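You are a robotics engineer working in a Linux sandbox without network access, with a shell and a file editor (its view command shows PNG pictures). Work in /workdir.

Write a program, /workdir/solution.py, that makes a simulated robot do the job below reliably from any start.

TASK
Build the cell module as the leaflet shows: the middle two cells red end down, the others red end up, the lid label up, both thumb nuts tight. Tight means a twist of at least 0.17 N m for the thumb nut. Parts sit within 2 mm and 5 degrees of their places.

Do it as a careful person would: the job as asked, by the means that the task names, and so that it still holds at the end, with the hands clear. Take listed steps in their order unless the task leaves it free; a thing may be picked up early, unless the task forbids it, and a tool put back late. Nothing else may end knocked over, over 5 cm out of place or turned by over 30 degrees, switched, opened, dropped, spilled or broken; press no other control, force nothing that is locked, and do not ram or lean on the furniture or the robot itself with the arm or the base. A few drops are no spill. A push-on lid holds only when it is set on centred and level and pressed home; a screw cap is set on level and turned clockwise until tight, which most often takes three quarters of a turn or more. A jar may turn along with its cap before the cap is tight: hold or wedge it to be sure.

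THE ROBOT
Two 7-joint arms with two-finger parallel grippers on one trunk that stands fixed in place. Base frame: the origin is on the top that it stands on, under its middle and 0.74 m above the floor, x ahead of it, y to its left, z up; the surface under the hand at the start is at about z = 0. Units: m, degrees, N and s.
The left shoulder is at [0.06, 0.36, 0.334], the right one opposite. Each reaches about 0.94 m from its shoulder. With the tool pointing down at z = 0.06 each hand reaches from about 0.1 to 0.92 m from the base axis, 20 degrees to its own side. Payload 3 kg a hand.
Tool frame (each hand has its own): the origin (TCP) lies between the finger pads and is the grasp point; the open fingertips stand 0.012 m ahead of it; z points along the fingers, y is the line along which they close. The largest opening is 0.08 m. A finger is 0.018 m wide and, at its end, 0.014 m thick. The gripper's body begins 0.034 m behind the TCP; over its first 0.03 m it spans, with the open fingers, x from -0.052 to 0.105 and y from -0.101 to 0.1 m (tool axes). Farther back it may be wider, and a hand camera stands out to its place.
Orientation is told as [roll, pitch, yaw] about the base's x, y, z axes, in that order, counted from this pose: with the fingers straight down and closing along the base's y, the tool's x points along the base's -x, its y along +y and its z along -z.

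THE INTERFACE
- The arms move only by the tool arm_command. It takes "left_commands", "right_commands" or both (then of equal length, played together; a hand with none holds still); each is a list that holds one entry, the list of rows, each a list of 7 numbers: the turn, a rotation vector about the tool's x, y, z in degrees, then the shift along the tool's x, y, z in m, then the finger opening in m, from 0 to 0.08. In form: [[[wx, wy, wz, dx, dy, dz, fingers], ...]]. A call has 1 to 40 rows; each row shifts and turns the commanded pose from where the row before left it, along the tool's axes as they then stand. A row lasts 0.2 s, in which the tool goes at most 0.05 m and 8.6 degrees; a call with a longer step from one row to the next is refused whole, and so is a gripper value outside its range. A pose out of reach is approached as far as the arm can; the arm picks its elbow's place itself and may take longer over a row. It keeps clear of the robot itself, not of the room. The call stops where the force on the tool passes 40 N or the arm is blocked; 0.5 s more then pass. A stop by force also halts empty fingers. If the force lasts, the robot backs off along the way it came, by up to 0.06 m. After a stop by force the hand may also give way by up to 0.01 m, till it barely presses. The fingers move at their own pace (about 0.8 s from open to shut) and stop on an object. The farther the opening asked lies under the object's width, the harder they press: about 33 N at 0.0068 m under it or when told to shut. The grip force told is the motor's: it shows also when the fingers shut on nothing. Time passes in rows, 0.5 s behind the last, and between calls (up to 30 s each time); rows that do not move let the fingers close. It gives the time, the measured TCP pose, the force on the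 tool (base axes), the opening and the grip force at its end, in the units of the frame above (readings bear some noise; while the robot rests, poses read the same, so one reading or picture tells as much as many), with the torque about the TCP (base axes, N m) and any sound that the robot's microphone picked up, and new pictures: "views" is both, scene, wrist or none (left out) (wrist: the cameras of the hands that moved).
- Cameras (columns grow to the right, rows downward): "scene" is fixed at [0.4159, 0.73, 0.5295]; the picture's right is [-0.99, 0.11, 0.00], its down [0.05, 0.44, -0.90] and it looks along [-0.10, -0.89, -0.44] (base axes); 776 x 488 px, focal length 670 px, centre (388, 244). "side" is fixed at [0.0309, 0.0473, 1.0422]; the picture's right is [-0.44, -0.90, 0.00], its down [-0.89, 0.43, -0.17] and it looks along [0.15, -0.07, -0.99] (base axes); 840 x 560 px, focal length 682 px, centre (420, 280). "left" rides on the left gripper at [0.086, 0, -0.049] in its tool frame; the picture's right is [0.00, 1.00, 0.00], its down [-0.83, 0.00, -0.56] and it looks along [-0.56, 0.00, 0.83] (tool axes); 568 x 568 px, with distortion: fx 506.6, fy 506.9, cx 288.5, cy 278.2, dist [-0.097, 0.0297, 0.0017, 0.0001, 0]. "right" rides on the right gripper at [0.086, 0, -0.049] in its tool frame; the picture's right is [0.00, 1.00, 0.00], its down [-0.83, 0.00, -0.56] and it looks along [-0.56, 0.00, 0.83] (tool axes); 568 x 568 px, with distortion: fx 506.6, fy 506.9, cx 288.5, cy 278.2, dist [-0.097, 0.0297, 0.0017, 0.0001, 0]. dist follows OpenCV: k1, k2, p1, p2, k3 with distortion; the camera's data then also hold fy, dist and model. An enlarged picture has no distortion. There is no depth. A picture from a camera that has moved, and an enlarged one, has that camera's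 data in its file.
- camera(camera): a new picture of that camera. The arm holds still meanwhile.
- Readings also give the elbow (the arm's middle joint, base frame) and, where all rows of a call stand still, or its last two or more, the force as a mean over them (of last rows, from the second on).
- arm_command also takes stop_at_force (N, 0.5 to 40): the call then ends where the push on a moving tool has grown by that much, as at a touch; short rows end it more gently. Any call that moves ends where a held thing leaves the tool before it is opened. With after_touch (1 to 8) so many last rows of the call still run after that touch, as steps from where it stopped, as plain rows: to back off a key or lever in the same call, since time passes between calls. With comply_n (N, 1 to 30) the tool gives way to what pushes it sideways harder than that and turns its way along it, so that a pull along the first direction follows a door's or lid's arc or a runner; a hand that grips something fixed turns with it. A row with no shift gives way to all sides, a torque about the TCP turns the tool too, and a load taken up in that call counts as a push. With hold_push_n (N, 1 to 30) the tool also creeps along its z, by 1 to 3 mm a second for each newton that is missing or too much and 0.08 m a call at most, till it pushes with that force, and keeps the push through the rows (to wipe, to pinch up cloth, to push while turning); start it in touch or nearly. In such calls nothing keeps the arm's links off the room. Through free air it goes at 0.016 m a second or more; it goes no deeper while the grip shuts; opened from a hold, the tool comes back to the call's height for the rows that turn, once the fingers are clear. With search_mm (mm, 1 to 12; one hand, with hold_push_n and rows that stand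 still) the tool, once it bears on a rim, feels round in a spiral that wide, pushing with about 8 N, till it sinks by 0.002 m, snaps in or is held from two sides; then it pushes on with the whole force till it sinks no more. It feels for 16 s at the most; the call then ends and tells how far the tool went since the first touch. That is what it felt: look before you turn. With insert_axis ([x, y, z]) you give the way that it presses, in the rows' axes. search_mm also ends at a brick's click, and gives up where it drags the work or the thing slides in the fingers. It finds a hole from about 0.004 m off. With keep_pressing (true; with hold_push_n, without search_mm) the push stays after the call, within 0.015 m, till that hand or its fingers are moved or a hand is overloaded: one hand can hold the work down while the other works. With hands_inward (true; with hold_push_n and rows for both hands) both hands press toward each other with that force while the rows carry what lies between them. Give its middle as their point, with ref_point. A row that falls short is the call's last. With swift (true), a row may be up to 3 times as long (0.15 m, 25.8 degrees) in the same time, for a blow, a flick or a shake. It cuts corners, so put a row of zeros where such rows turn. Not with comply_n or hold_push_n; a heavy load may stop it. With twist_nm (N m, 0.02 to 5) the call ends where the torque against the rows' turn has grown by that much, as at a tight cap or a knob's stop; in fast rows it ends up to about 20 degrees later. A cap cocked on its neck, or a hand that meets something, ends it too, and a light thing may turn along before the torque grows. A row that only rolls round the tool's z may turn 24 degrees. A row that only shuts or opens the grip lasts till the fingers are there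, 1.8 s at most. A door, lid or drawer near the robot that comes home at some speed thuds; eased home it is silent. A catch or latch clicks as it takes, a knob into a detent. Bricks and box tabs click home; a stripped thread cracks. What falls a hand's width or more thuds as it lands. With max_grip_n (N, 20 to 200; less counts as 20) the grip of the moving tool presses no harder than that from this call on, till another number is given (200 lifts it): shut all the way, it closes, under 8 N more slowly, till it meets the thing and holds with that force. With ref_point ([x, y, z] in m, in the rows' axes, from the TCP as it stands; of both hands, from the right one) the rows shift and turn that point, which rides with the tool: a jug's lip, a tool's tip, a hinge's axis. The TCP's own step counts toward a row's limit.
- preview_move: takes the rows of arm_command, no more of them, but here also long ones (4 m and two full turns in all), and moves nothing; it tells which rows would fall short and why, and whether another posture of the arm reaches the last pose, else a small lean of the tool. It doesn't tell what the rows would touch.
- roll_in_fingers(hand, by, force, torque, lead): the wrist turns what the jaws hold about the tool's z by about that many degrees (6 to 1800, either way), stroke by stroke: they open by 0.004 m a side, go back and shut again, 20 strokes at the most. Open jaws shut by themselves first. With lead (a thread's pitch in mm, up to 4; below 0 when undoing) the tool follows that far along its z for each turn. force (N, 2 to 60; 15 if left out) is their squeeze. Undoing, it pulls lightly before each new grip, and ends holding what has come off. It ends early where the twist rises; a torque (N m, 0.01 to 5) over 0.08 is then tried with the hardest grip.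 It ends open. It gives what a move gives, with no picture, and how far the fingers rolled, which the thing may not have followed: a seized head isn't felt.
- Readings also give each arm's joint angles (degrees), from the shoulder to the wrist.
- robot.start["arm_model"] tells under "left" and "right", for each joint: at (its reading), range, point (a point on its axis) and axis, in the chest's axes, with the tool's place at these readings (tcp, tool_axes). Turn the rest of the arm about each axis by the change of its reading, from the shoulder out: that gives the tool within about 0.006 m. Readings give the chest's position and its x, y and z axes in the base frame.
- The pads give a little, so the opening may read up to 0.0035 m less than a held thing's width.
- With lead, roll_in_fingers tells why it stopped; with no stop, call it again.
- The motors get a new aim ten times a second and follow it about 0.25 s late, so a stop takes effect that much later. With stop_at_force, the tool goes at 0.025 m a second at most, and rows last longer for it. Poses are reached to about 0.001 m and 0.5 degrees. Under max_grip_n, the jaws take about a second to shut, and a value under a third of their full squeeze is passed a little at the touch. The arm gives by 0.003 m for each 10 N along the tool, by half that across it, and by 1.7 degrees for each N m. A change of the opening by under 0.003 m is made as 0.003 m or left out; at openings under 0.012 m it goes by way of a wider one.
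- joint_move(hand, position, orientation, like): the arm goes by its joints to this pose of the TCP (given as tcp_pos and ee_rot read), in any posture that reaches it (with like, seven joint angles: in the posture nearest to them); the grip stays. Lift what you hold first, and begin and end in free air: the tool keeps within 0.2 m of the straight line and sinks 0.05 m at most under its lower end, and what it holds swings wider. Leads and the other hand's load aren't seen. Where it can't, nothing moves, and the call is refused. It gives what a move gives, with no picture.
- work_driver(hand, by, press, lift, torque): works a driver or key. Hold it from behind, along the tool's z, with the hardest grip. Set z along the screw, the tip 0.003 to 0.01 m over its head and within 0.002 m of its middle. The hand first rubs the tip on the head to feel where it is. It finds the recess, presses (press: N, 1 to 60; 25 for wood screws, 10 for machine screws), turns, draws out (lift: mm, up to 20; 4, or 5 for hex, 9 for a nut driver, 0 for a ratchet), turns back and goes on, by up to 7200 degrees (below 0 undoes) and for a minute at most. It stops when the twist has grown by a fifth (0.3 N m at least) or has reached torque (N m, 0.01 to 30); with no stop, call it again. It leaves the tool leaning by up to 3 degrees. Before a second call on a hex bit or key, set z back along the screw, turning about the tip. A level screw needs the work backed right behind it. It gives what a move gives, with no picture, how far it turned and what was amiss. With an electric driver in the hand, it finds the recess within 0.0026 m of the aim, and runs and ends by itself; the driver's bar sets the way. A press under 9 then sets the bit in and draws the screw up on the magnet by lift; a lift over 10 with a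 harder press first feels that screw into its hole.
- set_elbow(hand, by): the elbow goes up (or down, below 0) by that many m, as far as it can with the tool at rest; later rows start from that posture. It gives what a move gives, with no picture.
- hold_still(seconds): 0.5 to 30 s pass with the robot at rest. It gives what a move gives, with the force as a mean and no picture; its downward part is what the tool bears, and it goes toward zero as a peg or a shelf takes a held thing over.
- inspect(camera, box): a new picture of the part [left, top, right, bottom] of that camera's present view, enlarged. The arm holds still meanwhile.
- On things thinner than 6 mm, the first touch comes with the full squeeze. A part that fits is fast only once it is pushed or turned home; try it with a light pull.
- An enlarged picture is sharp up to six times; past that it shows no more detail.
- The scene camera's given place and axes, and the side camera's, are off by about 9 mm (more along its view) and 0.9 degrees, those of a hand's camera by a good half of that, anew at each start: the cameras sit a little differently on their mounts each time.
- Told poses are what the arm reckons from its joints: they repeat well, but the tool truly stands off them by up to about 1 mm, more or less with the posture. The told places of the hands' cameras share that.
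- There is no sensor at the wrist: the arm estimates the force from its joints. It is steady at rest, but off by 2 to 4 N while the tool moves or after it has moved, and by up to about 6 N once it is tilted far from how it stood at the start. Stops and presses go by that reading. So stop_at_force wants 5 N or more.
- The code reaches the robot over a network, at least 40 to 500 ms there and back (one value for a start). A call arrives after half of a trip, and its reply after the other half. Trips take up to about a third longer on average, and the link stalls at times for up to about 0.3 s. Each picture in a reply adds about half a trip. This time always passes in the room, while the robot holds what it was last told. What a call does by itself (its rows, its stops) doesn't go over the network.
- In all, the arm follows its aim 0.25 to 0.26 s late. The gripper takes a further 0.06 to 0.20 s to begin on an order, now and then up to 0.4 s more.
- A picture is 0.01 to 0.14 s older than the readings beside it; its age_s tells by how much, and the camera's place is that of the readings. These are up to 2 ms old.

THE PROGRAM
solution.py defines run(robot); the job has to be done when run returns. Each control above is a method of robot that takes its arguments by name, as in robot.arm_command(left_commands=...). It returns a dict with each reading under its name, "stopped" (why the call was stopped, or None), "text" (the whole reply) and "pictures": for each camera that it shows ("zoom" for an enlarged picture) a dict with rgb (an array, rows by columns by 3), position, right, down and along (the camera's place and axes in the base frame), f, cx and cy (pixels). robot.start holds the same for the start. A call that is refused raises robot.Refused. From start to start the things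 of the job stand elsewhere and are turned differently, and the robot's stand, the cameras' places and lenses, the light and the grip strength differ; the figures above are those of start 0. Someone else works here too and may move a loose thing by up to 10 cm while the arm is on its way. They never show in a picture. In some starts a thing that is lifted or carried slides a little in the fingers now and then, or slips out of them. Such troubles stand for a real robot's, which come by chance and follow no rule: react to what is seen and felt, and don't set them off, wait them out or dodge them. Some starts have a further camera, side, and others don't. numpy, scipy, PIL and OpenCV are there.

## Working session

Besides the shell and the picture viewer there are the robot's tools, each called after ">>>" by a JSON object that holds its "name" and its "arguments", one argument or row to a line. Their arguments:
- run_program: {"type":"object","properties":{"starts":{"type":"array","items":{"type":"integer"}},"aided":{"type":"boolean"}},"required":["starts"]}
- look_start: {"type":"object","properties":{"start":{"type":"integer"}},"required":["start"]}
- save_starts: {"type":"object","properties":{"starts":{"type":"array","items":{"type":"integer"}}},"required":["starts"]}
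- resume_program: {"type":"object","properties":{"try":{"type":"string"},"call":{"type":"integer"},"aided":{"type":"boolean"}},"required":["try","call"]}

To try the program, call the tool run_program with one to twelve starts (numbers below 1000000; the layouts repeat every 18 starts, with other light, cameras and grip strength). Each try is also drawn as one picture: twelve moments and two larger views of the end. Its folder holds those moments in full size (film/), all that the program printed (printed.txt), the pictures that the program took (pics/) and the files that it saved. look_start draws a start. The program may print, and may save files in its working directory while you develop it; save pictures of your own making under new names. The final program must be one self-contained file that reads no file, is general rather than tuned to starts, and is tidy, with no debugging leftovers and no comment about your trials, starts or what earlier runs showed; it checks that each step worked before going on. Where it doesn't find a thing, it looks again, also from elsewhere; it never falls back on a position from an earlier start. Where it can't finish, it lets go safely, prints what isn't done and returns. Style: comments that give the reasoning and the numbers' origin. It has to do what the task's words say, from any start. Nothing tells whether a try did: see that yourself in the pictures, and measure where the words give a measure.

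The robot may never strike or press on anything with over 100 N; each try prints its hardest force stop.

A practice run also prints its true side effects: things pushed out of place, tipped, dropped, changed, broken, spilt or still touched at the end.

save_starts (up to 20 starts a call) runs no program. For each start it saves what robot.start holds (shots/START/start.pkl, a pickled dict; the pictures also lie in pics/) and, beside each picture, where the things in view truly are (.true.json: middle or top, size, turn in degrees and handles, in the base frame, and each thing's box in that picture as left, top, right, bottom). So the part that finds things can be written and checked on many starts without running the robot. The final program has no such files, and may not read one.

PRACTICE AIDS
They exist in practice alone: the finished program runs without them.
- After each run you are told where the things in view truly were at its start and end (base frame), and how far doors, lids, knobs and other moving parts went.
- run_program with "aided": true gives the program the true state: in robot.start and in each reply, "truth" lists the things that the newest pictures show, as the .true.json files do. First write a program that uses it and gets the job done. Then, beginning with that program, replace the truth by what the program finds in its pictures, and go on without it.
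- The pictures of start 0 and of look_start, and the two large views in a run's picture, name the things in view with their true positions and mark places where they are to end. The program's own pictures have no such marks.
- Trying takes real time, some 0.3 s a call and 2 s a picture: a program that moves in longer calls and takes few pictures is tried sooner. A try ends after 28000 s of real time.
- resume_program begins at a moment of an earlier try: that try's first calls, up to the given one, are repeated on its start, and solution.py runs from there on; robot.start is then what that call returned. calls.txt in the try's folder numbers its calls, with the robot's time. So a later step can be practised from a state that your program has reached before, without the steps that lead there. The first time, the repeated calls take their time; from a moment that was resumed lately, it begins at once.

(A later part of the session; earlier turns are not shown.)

```bash
cd /workdir; cat src/p0_head.py src/p1_arm.py
```

```text
"""Builds the cell module: six cells, the contact plate, the lid and two thumb nuts.

The hand cameras find the parts by colour and fit edge models of them; each camera's mount is
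calibrated on the way. A sphere model of the arms picks grasps and paths that keep off the room.
Lengths are in m and angles in radians, unless a name or a comment says otherwise.
"""
import contextlib
import copy
import itertools
from dataclasses import dataclass, replace
from functools import cached_property, reduce

import cv2
import numpy as np
from scipy.ndimage import distance_transform_edt, map_coordinates
from scipy.spatial.distance import cdist
from scipy.spatial.transform import Rotation

HANDS = ("left", "right")
UP = np.array([0.0, 0.0, 1.0])
DEG = np.pi / 180
SPINS = np.arange(0, 360, 15) * DEG


# ---------------------------------------------------------------- poses (4 x 4 matrices)

def turn(axis, angle):
    """Rotation matrices about the x, y or z axis (0, 1, 2), for one angle or an array of them."""
    angle = np.asarray(angle, float)
    out = np.zeros(angle.shape + (3, 3))
    i, j = (axis + 1) % 3, (axis + 2) % 3
    out[..., axis, axis] = 1
    out[..., i, i] = out[..., j, j] = np.cos(angle)
    out[..., j, i] = np.sin(angle)
    out[..., i, j] = -np.sin(angle)
    return out


def pose(place=(0, 0, 0), axes=np.eye(3)):
    place, axes = np.asarray(place, float), np.asarray(axes, float)
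    out = np.zeros(np.broadcast_shapes(place.shape[:-1], axes.shape[:-2]) + (4, 4))
    out[..., :3, :3], out[..., :3, 3], out[..., 3, 3] = axes, place, 1
    return out


def nudge(six):
    """The pose of a shift (first three numbers) and a rotation vector (last three)."""
    return pose(six[:3], Rotation.from_rotvec(six[3:]).as_matrix())


def apply(frame, points):
    return points @ np.swapaxes(frame[..., :3, :3], -1, -2) + frame[..., None, :3, 3]


def raised(frame, by):
    return pose(UP * by) @ frame


def unit(v):
    return v / np.maximum(np.linalg.norm(v, axis=-1, keepdims=True), 1e-12)


def apart(a, b):
    """Distance and angle between two poses."""
    return (np.linalg.norm(a[:3, 3] - b[:3, 3]),
            Rotation.from_matrix(a[:3, :3].T @ b[:3, :3]).magnitude())


def alike(a, b, distance, angle):
    return np.less(apart(a, b), (distance, angle)).all()


def between(a, b, stride=0.02, swing=10 * DEG):
    """Evenly spaced poses from a to b."""
    distance, angle = apart(a, b)
    shares = np.linspace(0, 1, int(max(distance / stride, angle / swing)) + 2)[:, None]
    twist = Rotation.from_matrix(b[:3, :3] @ a[:3, :3].T).as_rotvec()
    return pose(a[:3, 3] + shares * (b - a)[:3, 3], Rotation.from_rotvec(shares * twist).as_matrix() @ a[:3, :3])


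def heading(frame):
    return np.arctan2(frame[1, 0], frame[0, 0])


inv = np.linalg.inv
FINGERS_DOWN = np.diag([-1.0, 1.0, -1.0])


def tool_pose(place, yaw, lean=0.0):
    """Fingers down, closing level. A lean above 0 lifts the camera's side of the hand."""
    return pose(place, turn(2, yaw) @ turn(1, lean) @ FINGERS_DOWN)


# ---------------------------------------------------------------- the arms' kinematics and shape

# Modified Denavit-Hartenberg rows (a, d, alpha) that reproduce robot.start["arm_model"].
LINKS = [(0, 0.333, 0), (0, 0, -90), (0, 0.316, 90), (0.0825, 0, 90), (-0.0825, 0.384, -90),
         (0, 0, 90), (0.088, 0, 90)]
LINK_STEPS = [pose((a, 0, 0), turn(0, alpha * DEG)) @ pose((0, 0, d)) for a, d, alpha in LINKS]
TOOL_STEP = pose((0, 0, 0.207), turn(2, 135 * DEG))
# The readings count some joints the other way round and two of them from another zero.
JOINT_SIGNS = {"left": np.array([-1, 1, -1, -1, -1, -1, -1]), "right": np.array([1, 1, 1, -1, 1, -1, 1])}
JOINT_ZEROS = np.array([0, 0, 0, 0, 0, 180, 45])


def beads(a, b, radius, count):
    """A row of spheres (x, y, z, radius) from a to b."""
    return [(*p, radius) for p in np.linspace(a, b, count)]


# Spheres round each link in its own frame, from the shoulder to the tool (which the seventh link
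# rides with). The hand's follow the task's figures and the pictures of it.
LINK_SPHERES = [np.array(s, float) for s in (
    [(0, 0, -0.19, 0.062), (0, 0, -0.13, 0.062), (0, -0.04, -0.07, 0.06), (0, -0.07, 0, 0.06)],
    [(0, 0, 0.07, 0.06), (0, 0, 0, 0.06), (0, -0.07, 0.035, 0.06), (0, -0.13, 0, 0.06), (0, -0.18, 0, 0.06)],
    [(0, 0, -0.09, 0.06), (0.035, 0.03, -0.045, 0.06), (0.0825, 0.055, 0, 0.06)],
    [(0, 0, 0, 0.06), (0, 0, 0.055, 0.06), (-0.045, 0.04, 0.03, 0.06), (-0.0825, 0.1, 0, 0.06)],
    [(0, 0, -0.22, 0.06), (0, 0.035, -0.18, 0.055), (0, 0.07, -0.13, 0.043), (0, 0.085, -0.07, 0.043),
     (0, 0.08, 0, 0.055), (0, 0.03, 0, 0.052)],
    [(0, 0, 0.005, 0.052), (0.045, 0.005, 0, 0.052), (0.088, 0.04, 0, 0.048), (0.088, -0.015, 0, 0.05)])]
HAND_SPHERES = np.array(
    [(0, 0, -0.135, 0.05), (-0.012, -0.07, -0.122, 0.028), (0.012, -0.07, -0.122, 0.028)]
    + beads((0, -0.084, -0.054), (0, 0.084, -0.054), 0.022, 9)
    + beads((0, -0.08, -0.08), (0, 0.08, -0.08), 0.027, 7)
    + beads((0, -0.075, -0.1), (0, 0.075, -0.1), 0.03, 5)
    + beads((-0.036, -0.025, -0.058), (-0.036, 0.025, -0.058), 0.02, 3)
    + beads((0.035, 0, -0.083), (0.07, 0, -0.064), 0.011, 3) + [(0.086, 0, -0.053, 0.024)])


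def finger_spheres(opening):
    """Fingers 18 mm wide and 14 mm thick whose tips stand 12 mm ahead of the TCP."""
    out = []
    for side in (-1, 1):
        y = side * (opening / 2 + 0.007)
        for x in (-0.003, 0.003):
            out += beads((x, y, 0.005), (x, y, -0.006), 0.007, 2)
        out += beads((0, y + side * 0.006, -0.016), (0, y + side * 0.009, -0.03), 0.011, 2)
    return np.array(out)


class Arm:
    """Joint angles are kept in the links' own counting, in radians, one posture to a row."""

    def __init__(self, hand, start):
        model = start["arm_model"][hand]
        self.signs = JOINT_SIGNS[hand]
        self.shoulder = np.add(start["chest position"], model["point"][0])
        self.foot = self.shoulder - UP * LINKS[0][1]
        # The left arm is the right one's mirror image; these axes are the links' sideways ones.
        self.mirror = np.ones((7, 3))
        if hand == "left":
            self.mirror[np.arange(7), [1, 2, 1, 2, 1, 2, 1]] = -1
        self.low, self.high = np.sort(self.joints(np.transpose(model["range"])), axis=0)

    def joints(self, reading):
        return (self.signs * np.asarray(reading) + JOINT_ZEROS) * DEG

    def reading(self, q):
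        return (q / DEG - JOINT_ZEROS) * self.signs

    def frames(self, q):
        """The poses of the first six links and of the tool."""
        out, frame = [], pose(self.foot)
        for step, angle in zip(LINK_STEPS, np.moveaxis(q, -1, 0)):
            frame = frame @ step @ pose(axes=turn(2, angle))
            out.append(frame)
        return out[:6] + [frame @ TOOL_STEP]

    def spheres(self, q, at_tool):
        """Centres for each posture, radii, and the link that each sphere belongs to."""
        shapes = [shape * (*mirror, 1) for shape, mirror in zip(LINK_SPHERES + [HAND_SPHERES], self.mirror)]
        shapes[6] = np.vstack([shapes[6], at_tool])
        centres = [apply(frame, shape[:, :3]) for frame, shape in zip(self.frames(q), shapes)]
        return (np.concatenate(centres, -2), np.concatenate([shape[:, 3] for shape in shapes]),
                np.repeat(np.arange(7), [len(shape) for shape in shapes]))

    def solve(self, tools, last):
        """All postures for tool poses and angles of the last joint: shape (..., 4, 7), NaN if none.

        With the last joint given, the wrist's centre is known. Its distance from the shoulder sets
        the elbow, the shoulder's direction sets joints 5 and 6, and what is left are Euler angles.
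        """
        sixth = tools @ inv(TOOL_STEP) @ pose(axes=turn(2, -last)) @ inv(LINK_STEPS[6])
        axes = sixth[..., :3, :3]
        seen = np.einsum("...ji,...j->...i", axes, self.shoulder - sixth[..., :3, 3])
        side, upper, fore = LINKS[3][0], LINKS[2][1], LINKS[4][1]
        a, b = np.hypot(side, upper), np.hypot(side, fore)
        out = []
        with np.errstate(invalid="ignore"):
            inner = np.arccos((a * a + b * b - (seen ** 2).sum(-1)) / (2 * a * b))
            q4 = inner + np.arctan2(upper, side) + np.arctan2(fore, side) - 2 * np.pi
            across = side - side * np.cos(q4) - upper * np.sin(q4)
            along = side * np.sin(q4) - upper * np.cos(q4) - fore
            bend = np.arcsin(seen[..., 2] / across)
        for q5 in (bend, np.pi - bend):
            q6 = np.arctan2(along, across * np.cos(q5)) - np.arctan2(seen[..., 1], seen[..., 0])
            third = axes
            for i, angle in ((5, q6), (4, q5), (3, q4)):
                third = third @ turn(2, -angle) @ LINK_STEPS[i][:3, :3].T
            for sign in (1, -1):
                out.append(np.stack([np.arctan2(sign * third[..., 1, 2], sign * third[..., 0, 2]),
                                     sign * np.arccos(np.clip(third[..., 2, 2], -1, 1)),
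                                     np.arctan2(sign * third[..., 2, 1], -sign * third[..., 2, 0]),
                                     q4, q5, q6, last + 0 * q4], -1))
        middle = (self.low + self.high) / 2
        return (np.stack(out, -2) - middle + np.pi) % (2 * np.pi) - np.pi + middle

    def slack(self, q):
        """The angle to the nearest joint limit."""
        return np.nan_to_num(np.minimum(q - self.low, self.high - q).min(-1), nan=-1)

    def follow(self, q, tool):
        """The postures that the least joint motion leads to from q, for a tool pose close by."""
        for _ in range(3):
            frames = np.stack(self.frames(q), 1)
            axes, now = frames[..., :3, 2], frames[:, -1]
            levers = now[:, None, :3, 3] - frames[..., :3, 3]
            slopes = np.concatenate([np.cross(axes, levers), axes], -1)
            twist = Rotation.from_matrix(tool[:3, :3] @ np.swapaxes(now[:, :3, :3], 1, 2)).as_rotvec()
            miss = np.hstack([tool[:3, 3] - now[:, :3, 3], twist])
            normal = np.swapaxes(slopes, 1, 2) @ slopes + 1e-5 * np.eye(6)
            q = q + (slopes @ np.linalg.solve(normal, miss[..., None]))[..., 0]
        return q


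# ---------------------------------------------------------------- the room, and ways through it

@dataclass
class Solid:
    """A box with rounded-on padding; with no size along some axes it is a rod or a ball."""
    frame: np.ndarray
    half: np.ndarray
    pad: float = 0.0

    def __post_init__(self):
        self.into = inv(self.frame)

    def distance(self, points):
        out = np.abs(points @ self.into[:3, :3].T + self.into[:3, 3]) - self.half
        return np.sqrt((np.maximum(out, 0) ** 2).sum(-1)) - self.pad


def box(low, high, pad=0.0, frame=np.eye(4)):
    return Solid(frame @ pose(np.add(low, high) / 2), np.subtract(high, low) / 2, pad)


def table(height=0.0):
    return box((-3, -3, -1), (3, 3, height))


def least_gap(solids, centres, radii):
    flat = centres.reshape(-1, 3)
    nearest = np.full(len(flat), 1.0)
    for solid in solids:
        nearest = np.minimum(nearest, solid.distance(flat))
    return (nearest.reshape(centres.shape[:-1]) - radii).min(-1)


# The trunk, measured in the pictures: its round foot, the bracket on it, the mast and the head.
TRUNK = [box((-0.02, -0.02, 0), (0.02, 0.02, 0.03), 0.025),
         box((-0.095, -0.03, 0.06), (0.075, 0.03, 0.095)),
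         box((0, 0, 0), (0, 0, 0.8), 0.02, pose((0, 0, 0.09), turn(1, -12.3 * DEG))),
         box((-0.22, -0.09, 0.84), (-0.07, 0.09, 1.0))]
CLUTTER = 0.115      # all loose things lie lower: the posts, the tallest, reach 0.1025
# Kept free round the links and round the hand's body; then toward the robot's body and its other arm,
# where the arm's own control would halt or refuse a move.
ARM_PAD, HAND_PAD, SELF_PAD, OTHER_PAD = 0.02, 0.003, 0.008, 0.021
JOINT_SLACK = 3 * DEG
DICE = np.random.default_rng(0)


class Planner:
    """Finds postures and joint paths for one arm while the other one stands still."""

    def __init__(self, arm, other, other_q, furniture, caution):
        # Nothing is known of what is behind the robot, so the arms stay out of there.
        self.arm, self.furniture = arm, [*furniture, box((-3, -3, -1), (-0.3, 3, 3))]
        centres, radii, _ = other.spheres(other_q, finger_spheres(0.08))
        self.other, self.caution = (centres, radii + caution), caution
        self.body = TRUNK + [box((-0.04, 0, 0), (0, 0, 0.1), 0.1, pose(a.foot)) for a in (arm, other)]
        self.body.append(box((0, 0, 0), (0, 0, 0.22), 0.09, pose(other.foot)))

    def room_gap(self, centres, radii, pads, solids):
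        return np.minimum(least_gap(self.body, centres, radii) - SELF_PAD - self.caution,
                          least_gap(self.furniture + solids, centres, radii + pads))

    def other_gap(self, centres, radii):
        nearest = (cdist(centres.reshape(-1, 3), self.other[0]) - self.other[1]).min(1)
        return (nearest.reshape(centres.shape[:-1]) - radii).min(-1) - OTHER_PAD

    def hand_gap(self, tools, at_tool, solids):
        """Room left round the hand alone, which needs no posture to be known."""
        shape = np.vstack([HAND_SPHERES * (*self.arm.mirror[6], 1), at_tool])
        pads = HAND_PAD * (np.arange(len(shape)) < len(HAND_SPHERES))
        centres = apply(tools, shape[:, :3])
        return np.minimum(self.room_gap(centres, shape[:, 3], pads, solids), self.other_gap(centres, shape[:, 3]))

    def gap(self, q, at_tool, solids):
        """Room left round the links and the hand, for each posture; below 0 means too close."""
        centres, radii, link = self.arm.spheres(q, at_tool)
        pads = np.where(link < 6, ARM_PAD, HAND_PAD)
        pads[len(pads) - len(at_tool):] = 0
        moving = link >= 2
        # Links that are three joints apart can meet, and so can the hand and the forearm's thick end.
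        thick = np.isin(np.arange(len(link)), np.flatnonzero(link == 4)[:3])
        i, j = np.nonzero((link[:, None] - link >= 3) | (link == 6)[:, None] & thick)
        to_self = np.linalg.norm(centres[:, i] - centres[:, j], axis=-1) - radii[i] - radii[j] - SELF_PAD
        return np.min([to_self.min(1), self.other_gap(centres, radii),
                       self.room_gap(centres[:, moving], radii[moving], pads[moving], solids)], 0)

    def posture(self, tools, at_tool, solids, near):
        """Cost and posture at the first pose from which the tool can go on through the others.

        The first pose is where a journey ends, so it has to clear all clutter. None if there is none.
        """
        arm = self.arm
        q = arm.solve(tools[0], np.arange(arm.low[6], arm.high[6], 3 * DEG)).reshape(-1, 7)
        # From a wrist that is turned right over, the arm's own control may find no way back.
        q = q[(arm.slack(q) > JOINT_SLACK) & (np.abs(q[:, 4]) < 110 * DEG)]
        if not len(q):
            return None
        chain = [q]
        for tool in tools[1:]:
            chain.append(arm.follow(chain[-1], tool))
        chain = np.stack(chain, 1)
        slack = arm.slack(chain).min(1)
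        # The arm is at ease with the elbow over the line from shoulder to wrist, far from its limits.
        cost = (0.5 * np.abs(q[:, 2]) + 0.5 * np.abs(q[:, 4]) + 0.15 * np.abs(q - near).sum(1)
                + np.maximum(0, 1 - slack / (25 * DEG)) * 1.5 + np.abs(np.diff(chain, axis=1)).max((1, 2), initial=0))
        reached = np.abs(arm.frames(chain[:, -1])[-1] - tools[-1]).max((1, 2)) < 1e-3
        order = [i for i in np.argsort(cost) if slack[i] > JOINT_SLACK and reached[i]]
        for batch in (order[:6], order[6::2]):
            if batch:
                gap = self.gap(chain[batch].reshape(-1, 7), at_tool, solids).reshape(len(batch), -1).min(1)
                aloft = self.gap(q[batch], at_tool, [table(CLUTTER)])
                total = np.where(np.minimum(gap, aloft) >= 0, cost[batch], np.inf)
                if np.isfinite(total.min()):
                    return total.min(), q[batch[total.argmin()]]
        return None

    def route(self, start, goal, at_tool, plain=True):
        """Postures from start to goal that are joined by free straight joint moves, or None.

        Plain ways and wide berths are tried first. Near its ends a path may be as tight as the ends are.
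        """
        ends, solids = np.array([start, goal]), [table(CLUTTER)]
        at_ends = self.gap(ends, at_tool, solids)
        for berth, search in ((0.025, False), (0.01, False), (0.02, True), (0, False), (0.008, True), (0, True)):

            def free_part(a, b):
                steps = np.linspace(a, b, int(np.abs(b - a).max() / (3 * DEG)) + 2)
                eased = (at_ends + 0.04 * np.abs(steps[:, None] - ends).max(2)).min(1)
                blocked = np.flatnonzero(self.gap(steps, at_tool, solids) < np.minimum(berth, eased) - 0.004)
                return (b, True) if not len(blocked) else (steps[max(0, blocked[0] - 3)], False)

            paths = [self.explore(start, goal, free_part)] if search else self.arches(start, goal) if plain else []
            for path in paths:
                if path and (search or all(free_part(a, b)[1] for a, b in zip(path, path[1:]))):
                    return path
        return None

    def arches(self, start, goal):
        """The plain ways: straight on, over a raised midpoint, or up, across and down."""
        yield [start, goal]
        vias = np.array([start, (start + goal) / 2, goal])
        for _ in range(5):
            vias = np.vstack([self.arm.follow(q[None], raised(self.arm.frames(q)[-1], 0.04)) for q in vias])
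            for chosen in ([1], [0], [2], [0, 2]):
                if self.arm.slack(vias[chosen]).min() > JOINT_SLACK:
                    yield [start, *vias[chosen], goal]

    def explore(self, start, goal, free_part):
        """Two random trees grow toward each other; the path found is then pulled taut."""

        def grow(tree, toward):
            branch = min(tree, key=lambda b: np.abs(b[-1] - toward).sum())
            end, arrived = free_part(branch[-1], toward)
            tree.append(branch + [end])
            return tree[-1], arrived

        trees, found = ([[start]], [[goal]]), []
        for i in range(250):
            sample = np.clip(start + DICE.random() * (goal - start) + DICE.normal(0, 0.2 + i / 200, 7),
                             self.arm.low + JOINT_SLACK, self.arm.high - JOINT_SLACK)
            one = grow(trees[i % 2], sample)[0]
            two, arrived = grow(trees[1 - i % 2], one[-1])
            if arrived:
                found = one + two[-2::-1] if i % 2 == 0 else two + one[-2::-1]
                break
        path = found[:1]
        while len(found) > 1:
            ahead = next(k for k in range(len(found) - 1, 0, -1) if k == 1 or free_part(found[0], found[k])[1])
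            found = found[ahead:]
            path.append(found[0])
        for share, k in itertools.product((0.5, 0.5, 0.25, 0.25, 0.12), range(1, len(path) - 1)):
            for joints in (slice(0, 2), slice(2, 4), slice(4, 7)):
                nearer = path[k].copy()
                nearer[joints] += share * ((path[k - 1] + path[k + 1]) / 2 - path[k])[joints]
                if free_part(path[k - 1], nearer)[1] and free_part(nearer, path[k + 1])[1]:
                    path[k] = nearer
        return path
```

```bash
cd /workdir; cat src/p2_parts.py src/p3_vision.py
```

```text
# ---------------------------------------------------------------- the parts' shapes

WOOD, GREEN, RED, ORANGE, BRASS, GREY, ANY = range(7)      # grey takes in black, white and steel
MM = 0.001
FLIP = turn(0, np.pi)


class Kind:
    """A part's shape in its own frame. The builders take mm, as measured in calibrated close-ups.

    width: what the fingers close on.
    bodies: boxes and upright cylinders, as centre, half sizes, whether round, and colour.
    edges: points on its edges, as place, tangent, outward way, and how squarely that must face the eye.
    rods: upright cylinders whose outlines make further edges, as x, y, radius, low and high.
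    """

    def __init__(self, name, colour=ANY, width=0.0, is_round=False):
        self.name, self.colour, self.width, self.is_round = name, colour, width * MM, is_round
        self.bodies, self.edges, self.rods = np.zeros((0, 8)), np.zeros((0, 11)), []
        self.held = self

    def in_fingers(self):
        """A copy to draw the edges on that count while it is held. A round outline mirrors what is near,
        and so misleads as to the distance."""
        self.held = copy.copy(self)
        self.held.edges, self.held.rods = np.zeros((0, 11)), []
        return self.held

    def add(self, bodies):
        self.bodies = np.vstack([self.bodies, bodies])
        centres, halves = self.bodies[:, :3], self.bodies[:, 3:6]
        self.corners = np.array(list(itertools.product(*zip((centres - halves).min(0), (centres + halves).max(0)))))
        self.radius = np.linalg.norm(self.corners, axis=1).max()

    def body(self, x, y, length, width, low, high, colour, is_round=False):
        sizes = np.array([x, y, (low + high) / 2, length / 2, width / 2, (high - low) / 2]) * MM
        self.add([[*sizes, is_round, colour]])

    def barrel(self, x, y, radius, low, high, colour):
        self.body(x, y, 2 * radius, 2 * radius, low, high, colour, True)

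    def line(self, a, b):
        a, b = np.array([a, b], float) * MM
        count = int(np.linalg.norm(b - a) / 0.005) + 2
        points = np.linspace(a, b, 2 * count + 1)[1::2]
        self.edges = np.vstack([self.edges, np.c_[points, np.tile([*unit(b - a), 0, 0, 0, -1, 1], (count, 1))]])

    def rectangle(self, x, length, width, *heights):
        corners = np.array([(1, 1), (-1, 1), (-1, -1), (1, -1)]) * (length / 2, width / 2) + (x, 0)
        for a, b in zip(corners, np.roll(corners, 1, 0)):
            for z in heights:
                self.line((*a, z), (*b, z))
            if np.ptp(heights) > 20:
                self.line((*a, min(heights)), (*a, max(heights)))

    def ring(self, x, y, radius, z, facing=(-1, 1)):
        count = 12 if radius < 6 else 24
        axes = turn(2, np.arange(count) * 2 * np.pi / count)
        points = ((x, y, z) + radius * axes[..., 0]) * MM
        self.edges = np.vstack([self.edges, np.c_[points, axes[..., 1], axes[..., 0], np.tile(facing, (count, 1))]])

    def rod(self, x, y, radius, low, high):
        self.rods.append(np.array([x, y, radius, low, high]) * MM)

    def carrying(self, other, seat):
        """This shape with another one on it. A slab hides most of it, and so lends it edges and colour."""
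        both = copy.copy(self)
        both.held = both
        both.add(np.c_[apply(seat, other.bodies[:, :3]), other.bodies[:, 3:]])
        if not other.is_round:
            both.edges = np.vstack([self.edges, np.c_[apply(seat, other.edges[:, :3]), other.edges[:, 3:]]])
            both.colour, both.width = other.colour, other.width
        return both


POST_X = (-49, 49)
POCKETS = [(x, y) for x in (0, -25, 25) for y in (-12.5, 12.5)]      # the middle two come first
HOLES = [(x, y) for x in (-50, 0, 50) for y in (-25, 25)]            # of the block that cells come in


def make_case():
    kind = Kind("case", GREY, 10.8)
    kind.body(0, 0, 116, 54, 0, 43.5, GREY)
    kind.rectangle(0, 116, 54, 0, 43.5)
    for x, y in POCKETS:
        kind.ring(x, y, 11.55, 43.5)      # the outer edge of a pocket's bevelled mouth
    for x in POST_X:
        kind.barrel(x, 0, 5.4, 43.5, 73.5, GREY)
        kind.barrel(x, 0, 3, 73.5, 102.5, GREY)
        kind.rod(x, 0, 5.4, 46, 72)
        kind.rod(x, 0, 3, 79, 100)
        kind.ring(x, 0, 2, 102.5)
    return kind


def make_slab(name, colour, height, marks):
    kind = Kind(name, colour, 54)
    kind.body(0, 0, 116, 54, 0, height, colour)
    kind.rectangle(0, 116, 54, 0, height)
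    for x in POST_X:
        kind.ring(x, 0, 3.5, height)
    for x, length, width in marks:
        kind.body(x, 0, length, width, height - 1, height + 0.1, GREY)
        kind.rectangle(x, length, width, height)
    return kind


def make_cell():
    """Its origin is its middle and z points to the red end."""
    kind = Kind("cell", GREEN, 21, True)
    kind.barrel(0, 0, 10.5, -33.8, 27, GREEN)
    kind.barrel(0, 0, 10.5, 27, 33.8, RED)
    kind.barrel(0, 0, 4, 33, 35, ANY)
    kind.barrel(0, 0, 8.5, -35, -33, GREY)
    kind.rod(0, 0, 10.5, -31, 31)
    kind.ring(0, 0, 4, 35)
    kind.ring(0, 0, 8.5, -35)
    kind.ring(0, 0, 10.5, 27, (0.2, 1))
    for z in (-33.5, 33.5):
        kind.ring(0, 0, 10.5, z, (-1, 0))
    held = kind.in_fingers()
    for radius, z in ((10.5, -33.6), (10.5, 27), (10.5, 33.5), (8.5, -35), (4, 35)):
        held.ring(0, 0, radius, z, (0 if radius > 10 else -1, 1))
    return kind


def make_nut():
    """A knurled wheel on a hub."""
    kind = Kind("nut", BRASS, 24.4, True)
    kind.barrel(0, 0, 12.2, 3, 13, BRASS)
    kind.barrel(0, 0, 7.2, 0, 3, BRASS)
    kind.barrel(0, 0, 3.8, -0.1, 13.1, ANY)
    kind.ring(0, 0, 3.8, 13)
    kind.ring(0, 0, 12.2, 12.3)
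    kind.ring(0, 0, 11.7, 2.9, (0.2, 1))
    held = kind.in_fingers()
    held.ring(0, 0, 3.8, 13)
    held.ring(0, 0, 11.6, 13)
    held.ring(0, 0, 11.6, 3.5, (0.2, 1))
    for shape in (kind, held):
        shape.ring(0, 0, 3.8, 0)
        shape.ring(0, 0, 7, 0)
    return kind


def make_block():
    kind = Kind("block", WOOD)
    kind.body(0, 0, 150, 96, 0, 24, WOOD)
    kind.rectangle(0, 150, 96, 0, 24)
    for x, y in HOLES:
        kind.ring(x, y, 12.5, 24)
    return kind


def make_fingers(opening):
    kind = Kind("fingers")
    for side in (-1, 1):
        kind.body(0, side * (opening / MM / 2 + 15), 20, 30, -34, 12.5, ANY)
    return kind


CASE, CELL, NUT, BLOCK = make_case(), make_cell(), make_nut(), make_block()
PLATE = make_slab("plate", ORANGE, 8, [(x, 16, 44) for x in (-25, 0, 25)])
LID = make_slab("lid", GREY, 12, [(0, 66, 40)])
SLABS = (PLATE, LID)


@dataclass(eq=False)
class Thing:
    kind: Kind
    frame: np.ndarray
    error: float = 1.0       # how far off its place may be
    trust: float = 0.0       # grows with each picture that bears it out

    @property
    def place(self):
        return self.frame[:3, 3]

    def at(self, frame):
        return Thing(self.kind, frame)

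    def seen_from(self, tool):
        return self.at(inv(tool) @ self.frame)

    def distance(self, points):
        """From points to its surface, less a margin for how well its place is known."""
        out = np.linalg.norm(points - self.place, axis=1) - self.kind.radius
        near, bodies = out < 0.09, self.kind.bodies[:, None]
        own = np.abs((points[near] - self.place) @ self.frame[:3, :3] - bodies[..., :3])
        own[..., :2] = np.where(bodies[..., 6:7] > 0, np.hypot(own[..., :1], own[..., 1:2]) * (1, 0), own[..., :2])
        out[near] = np.linalg.norm(np.maximum(own - bodies[..., 3:6], 0), axis=2).min(0)
        return out - min(self.error, 0.008) / 2

    def cast(self, eye, rays, grow=0.0):
        """How far each ray goes till it meets this thing (inf if it never does), and the colour there."""
        bodies, axes = self.kind.bodies, self.frame[:3, :3]
        start = (eye - self.place) @ axes - bodies[:, None, :3]
        ways, half = rays @ axes + 1e-9, bodies[:, None, 3:6] + grow
        a, b = (-half - start) / ways, (half - start) / ways
        near, far = np.minimum(a, b).max(-1), np.maximum(a, b).min(-1)
        level = (ways[:, :2] ** 2).sum(-1)
        middle = -(start[..., :2] * ways[:, :2]).sum(-1) / level
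        span = np.sqrt(np.maximum(0, middle ** 2 - ((start[..., :2] ** 2).sum(-1) - half[..., 0] ** 2) / level))
        span = np.where(bodies[:, 6:7] > 0, span, np.inf)
        near, far = np.maximum(near, middle - span), np.minimum(far, middle + span)
        near[(near >= far) | (far < 0)] = np.inf
        return near.min(0), bodies[near.argmin(0), 7].astype(int)

    def outline(self, eye):
        """Points on the edges that face the eye, and their tangents, in the thing's own frame."""
        eye, edges = (eye - self.place) @ self.frame[:3, :3], self.kind.edges
        facing = (unit(eye - edges[:, :3]) * edges[:, 6:9]).sum(1)
        out = [edges[(facing >= edges[:, 9]) & (facing <= edges[:, 10]), :6]]
        for x, y, radius, low, high in self.kind.rods:
            way = eye[:2] - (x, y)
            if np.hypot(*way) > 2.5 * radius:
                for side in (-1, 1):
                    angle = np.arctan2(way[1], way[0]) + side * np.arccos(radius / np.hypot(*way))
                    foot = (x + radius * np.cos(angle), y + radius * np.sin(angle))
                    out.append([(*foot, z, *UP) for z in np.arange(low, high + 1e-6, 0.003)])
        out = np.vstack(out)
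        return out[:, :3], out[:, 3:]


# ---------------------------------------------------------------- pictures

# Where a hand's camera should sit in the tool frame; the true mount is fitted as a correction to it.
MOUNT = pose((0.086, 0, -0.0488), Rotation.from_euler("xyz", [-34.2, 0, 90], degrees=True).as_matrix())
MOUNT_SPREAD = np.array([0.005] * 3 + [0.7 * DEG] * 3)


class Lens:
    """What is learnt about one hand's camera: its mount and the colour that it gives the table."""

    def __init__(self, picture):
        self.fix, self.wood = np.zeros(6), None
        self.matrix = np.array([[picture["f"], 0, picture["cx"]], [0, picture["fy"], picture["cy"]], [0, 0, 1]])
        self.dist = np.array(picture["dist"], float)
        self.size = np.array(picture["rgb"].shape[1::-1])

    def balance(self, views):
        """Takes the table's colour from views that show mostly table: the commonest warm tone."""
        tones = np.log(np.vstack([view.smooth[::6, ::6].reshape(-1, 3) for view in views]) + 4)
        tones = tones[(tones[:, 0] - tones[:, 2] > 0.25) & (tones[:, 1] > 4)]
        for _ in range(3):
            self.wood = np.median(tones, 0)
            tones = tones[np.ptp(tones - self.wood, axis=1) < 0.12]


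class View:
    def __init__(self, picture, tool, opening, lens):
        self.lens, self.rgb = lens, picture["rgb"]
        # The picture's axes are told more finely than the tool's.
        axes = Rotation.from_matrix(np.stack([picture[k] for k in ("right", "down", "along")], 1)).as_matrix()
        self.tool = pose(tool[:3, 3], axes @ MOUNT[:3, :3].T)
        self.fingers = Thing(make_fingers(opening), self.tool)
        self.smooth = cv2.GaussianBlur(self.rgb.astype(np.float32), (0, 0), 0.8)
        self.aim()

    @cached_property
    def colours(self):
        """Each pixel's colour class. Hues are log ratios against the table's, so light and cast drop out.

        The borders run midway between the clouds that the parts' pixels make in that plane, where
        plain grey lies at (-0.18, 0.28) and the table, lit or in shadow, at (0, 0).
        """
        tones = np.log(self.smooth + 4) - self.lens.wood
        red, blue, light = tones[..., 0] - tones[..., 1], tones[..., 2] - tones[..., 1], tones[..., :2].mean(2)
        aside, cool = red + 0.65 * blue, blue - red
        rules = {ANY: self.smooth[..., :2].min(2) > 245,      # glare on metal
                 RED: aside > 0.35,
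                 GREEN: (aside < -0.22) & (red < -0.28),
                 ORANGE: (red > 0.18 - 0.18 * blue) & (blue < -0.1),
                 BRASS: (blue < -0.3 - 1.5 * red) & (blue < -0.1),
                 GREY: (cool > 0.16) | (cool > -0.15) & (light < -1.25)}
        # In the darkest places the hue is mere grain.
        return np.where(light < -2.1, GREY, np.select(list(rules.values()), list(rules), WOOD)).astype(np.uint8)

    def aim(self):
        self.camera = self.tool @ MOUNT @ nudge(self.lens.fix)
        self.eye = self.camera[:3, 3]

    def project(self, points, camera=None):
        camera = self.camera if camera is None else camera
        seen = (points - camera[:3, 3]) @ camera[:3, :3]
        x, y = np.moveaxis(np.clip(seen[..., :2] / np.maximum(seen[..., 2:], 1e-3), -1, 1), -1, 0)
        k1, k2, p1, p2, k3 = self.lens.dist
        r = x * x + y * y
        gain = 1 + r * (k1 + r * (k2 + r * k3))
        bent = np.stack([x * gain + 2 * p1 * x * y + p2 * (r + 2 * x * x),
                         y * gain + p1 * (r + 2 * y * y) + 2 * p2 * x * y], -1)
        return bent * np.diag(self.lens.matrix)[:2] + self.lens.matrix[:2, 2]

    def shows(self, pixels, border=0):
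        return ((pixels >= border) & (pixels <= self.lens.size - 1 - border)).all(-1)

    def rays(self, pixels):
        flat = cv2.undistortPoints(np.reshape(pixels, (-1, 1, 2)).astype(float), self.lens.matrix, self.lens.dist)
        return unit(np.c_[flat[:, 0], np.ones(len(flat))]) @ self.camera[:3, :3].T

    def scale(self, point):
        """Pixels to the metre at a point."""
        return self.lens.matrix[0, 0] / max(0.02, (point - self.eye) @ self.camera[:3, 2])

    def ground(self, pixels, height):
        """Where the rays through these pixels come down to a height."""
        rays = self.rays(pixels)
        return self.eye + rays * ((height - self.eye[2]) / np.minimum(rays[..., 2:], -0.05))

    def depth(self, rays, things, grow=0.0):
        """How far each ray goes till it meets a finger or one of the things."""
        out = np.full(len(rays), np.inf)
        for thing in [self.fingers, *things]:
            way, reach = thing.place - self.eye, thing.kind.radius + grow
            near = way @ way - (rays @ way) ** 2 < reach ** 2
            if near.any():
                out[near] = np.minimum(out[near], thing.cast(self.eye, rays[near], grow)[0])
        return out

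    def find_edges(self, thing, others, reach):
        """Looks within reach pixels across each visible edge of a thing for the sharpest change of colour.

        Gives the edge points in the thing's frame, their normals in the picture, the pixels found,
        and how many points were looked for.
        """
        own, tangents = thing.outline(self.eye)
        points = apply(thing.frame, own)
        pixels, ways = self.project(points), points - self.eye
        along = unit(self.project(apply(thing.frame, own + 1e-4 * tangents)) - pixels)
        # A bevel's inner edge lies up to 2.5 mm deep in its body, which has no bevels.
        front = np.minimum(thing.cast(self.eye, unit(ways))[0] + 0.0025, self.depth(unit(ways), others, 0.001) + 0.001)
        keep = self.shows(pixels, reach + 3) & (front > np.linalg.norm(ways, axis=1))
        own, pixels, along = own[keep], pixels[keep], along[keep]
        normals = along[:, ::-1] * (1, -1)
        # Two edges that run side by side within 3 pixels blur into one.
        gaps = pixels[:, None] - pixels
        twins = ((np.abs(along @ along.T) > 0.95) & (np.abs((gaps * normals).sum(-1)) < 3)
                 & (np.abs((gaps * along).sum(-1)) < 8) & (np.abs(own[:, None, 2] - own[:, 2]) > 0.004)
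                 & (np.abs(tangents[keep, 2]) < 0.5)).any(1)
        own, pixels, along, normals = own[~twins], pixels[~twins], along[~twins], normals[~twins]
        if not len(own):
            return own, normals, pixels, 0
        steps = np.arange(-reach - 1, reach + 1.01, 0.5)
        profile = 0
        for aside in (-1.5, 0, 1.5):
            at = ((pixels + aside * along)[:, None] + steps[:, None] * normals[:, None]).astype(np.float32)
            profile = profile + cv2.remap(self.smooth, at[..., 0], at[..., 1], cv2.INTER_LINEAR) / 3
        # The grain grows with the root of the brightness, so slopes are measured against that.
        slope = np.linalg.norm(profile[:, 2:] - profile[:, :-2], axis=2) / np.sqrt(profile[:, 1:-1].mean(2) + 10)
        best = (slope[:, 1:-1] * np.exp(-0.5 * (steps[2:-2] / reach) ** 2)).argmax(1)
        a, b, c = (slope[np.arange(len(best)), best + k] for k in range(3))
        found = (b >= a) & (b >= c) & (b > 0.5)
        offset = steps[best + 2] + 0.25 * (a - c) / np.minimum(a - 2 * b + c, -1e-6)
        return own[found], normals[found], (pixels + offset[:, None] * normals)[found], len(own)

    def shows_hub(self):
        """Whether a nut in the fingers is upside down, however far it may have slid.

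        Along spokes from 5.5 to 9 mm out, the brightness of its flat head changes by under 10 %; over
        the hub's edge it changes by 35 % and more.
        """
        spokes = (turn(2, SPINS)[:, None, :, 0] * np.arange(5.5, 9.1, 0.5)[:, None] * MM).reshape(-1, 3)
        places = np.array(list(itertools.product((-1, 0, 1), (-1, 0, 1), range(-1, 11)))) * MM
        pixels = self.project(apply(self.tool @ pose(places), spokes))
        u, v = np.moveaxis(np.clip(pixels.round().astype(int), 0, self.lens.size - 1), -1, 0)
        light = np.log(self.smooth[v, u, :2].mean(-1) + 4).reshape(len(places), len(SPINS), -1)
        return np.percentile(np.ptp(light, axis=2), 85, axis=1).min() > 0.2

    def match(self, thing, others, reach=0.0):
        """Slides a thing level by up to reach, to where the colours in and round its outline agree best."""
        corners = self.project(apply(thing.frame, thing.kind.corners))
        step = max(1, int(np.sqrt(np.ptp(corners, axis=0).prod()) / 26))
        low, high = corners.min(0).astype(int) - 2 * step, corners.max(0).astype(int) + 3 * step
        grid = np.stack(np.meshgrid(*map(np.arange, low, high, (step, step))), -1)
        pixels = grid.reshape(-1, 2)
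        rays = self.rays(pixels)
        depth, colour = thing.cast(self.eye, rays)
        inside = np.isfinite(depth)
        around = cv2.dilate(inside.reshape(grid.shape[:2]).astype(np.uint8), np.ones((5, 5))).ravel() > 0
        if is_upright_cell(thing):      # its foot may be hidden in the block
            inside &= self.eye[2] + np.where(inside, depth, 0) * rays[:, 2] > 0.026
        alike = [other for other in others if other.kind.colour == thing.kind.colour]
        free = (self.shows(pixels) & np.isinf(self.depth(rays, alike, 0.002))
                & ~(self.depth(rays, [other for other in others if other not in alike]) < depth))
        seen, around = inside & free, around & np.isinf(depth) & self.shows(pixels)
        around &= np.isinf(self.depth(rays, [other for other in others if other.kind is not BLOCK], 0.002))
        if seen.sum() < 15:
            return Match(thing, 0, 0, 0)
        span = np.unique(np.round(np.linspace(-1, 1, 15) * reach * self.scale(thing.place)).astype(int))
        shifts = np.stack(np.meshgrid(span, span), -1).reshape(-1, 1, 2)

        def colours_at(chosen):
            u, v = np.clip(pixels[chosen] + shifts, 0, self.lens.size - 1).T
            return self.colours[v, u]

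        # Small patches, such as a cell's end, count for more than their area.
        patches = [seen & (colour == c) for c in range(ANY)]
        shares = [np.isin(colours_at(patch), (c, ANY) if c in (BRASS, GREY) else c).sum(0) / max(1, patch.sum())
                  for c, patch in enumerate(patches)]
        agree = np.average(shares, 0, [np.sqrt(patch.sum()) + 1e-9 for patch in patches])
        outside = colours_at(around)
        score = agree * (1 - (outside == thing.kind.colour).sum(0) / max(20, around.sum()))
        best = (score - 1e-4 * np.abs(shifts).sum((1, 2))).argmax()
        middle = apply(thing.frame, thing.kind.corners).mean(0)
        before, after = self.ground(self.project(middle) + np.array([(0, 0), shifts[best, 0]]), middle[2])
        return Match(thing.at(pose(after - before) @ thing.frame), score[best], seen.sum() / inside.sum(),
                     (outside[:, best] == WOOD).sum() / max(1, around.sum()))


@dataclass
class Match:
    thing: Thing
    score: float             # how well the colours agree, 0 to 1
    seen: float              # the share of the thing that is in sight
    on_table: float          # the share of its surroundings that looks like table
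    support: float = 0.0     # the share of its edges that were found


def is_upright_cell(thing):
    return thing.kind is CELL and abs(thing.frame[2, 2]) > 0.9


def spins_freely(thing):
    return thing.kind.is_round and abs(thing.frame[2, 2]) > 0.9


def refine(views, thing, others, spread, reaches=(5, 3, 2), about=None, sightings=None):
    """Fits a thing's pose to its edges. Gives the thing so placed and the share of its edges that fit.

    spread tells how far it is likely to be off, as shifts along the axes of the frame about, and turns
    round them. Given where it seems to be in each view (sightings), the camera's mount is fitted too.
    """
    lens, calibrate = views[0].lens, sightings is not None
    spread = np.r_[spread, MOUNT_SPREAD if calibrate else []]
    x = np.r_[np.zeros(6), lens.fix if calibrate else []]
    about = pose(thing.place) if about is None else about

    def placed(x):
        return about @ nudge(x[:6]) @ inv(about) @ thing.frame

    def misses(x):
        frame, mount = placed(x), MOUNT @ nudge(x[6:] if calibrate else lens.fix)
        return np.concatenate([((view.project(apply(frame, own), view.tool @ mount) - pixels) * normals).sum(1)
                               for view, (own, normals, pixels, _) in zip(views, edges)])

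    for reach in reaches:
        guesses, sightings = sightings or [thing.at(placed(x))] * len(views), None
        edges = [view.find_edges(guess, others, reach) for view, guess in zip(views, guesses)]
        miss = misses(x)
        slopes = np.stack([(misses(x + step) - miss) / 1e-6 for step in 1e-6 * np.eye(len(x))], 1)
        change = np.zeros(len(x))
        for scale in (np.inf, reach / 2, reach / 3, reach / 4, reach / 4):
            weights = 1 / (1 + ((miss + slopes @ change) / scale) ** 2)
            normal = slopes.T * weights @ slopes + np.diag(spread ** -2.0)
            change = -np.linalg.solve(normal, slopes.T @ (weights * miss) + x / spread ** 2)
        x = x + change
        if calibrate:
            lens.fix = x[6:]
            for view in views:
                view.aim()
    support = (np.abs(misses(x)) < 1).sum() / max(10, sum(count for *_, count in edges))
    return thing.at(placed(x)), support
```

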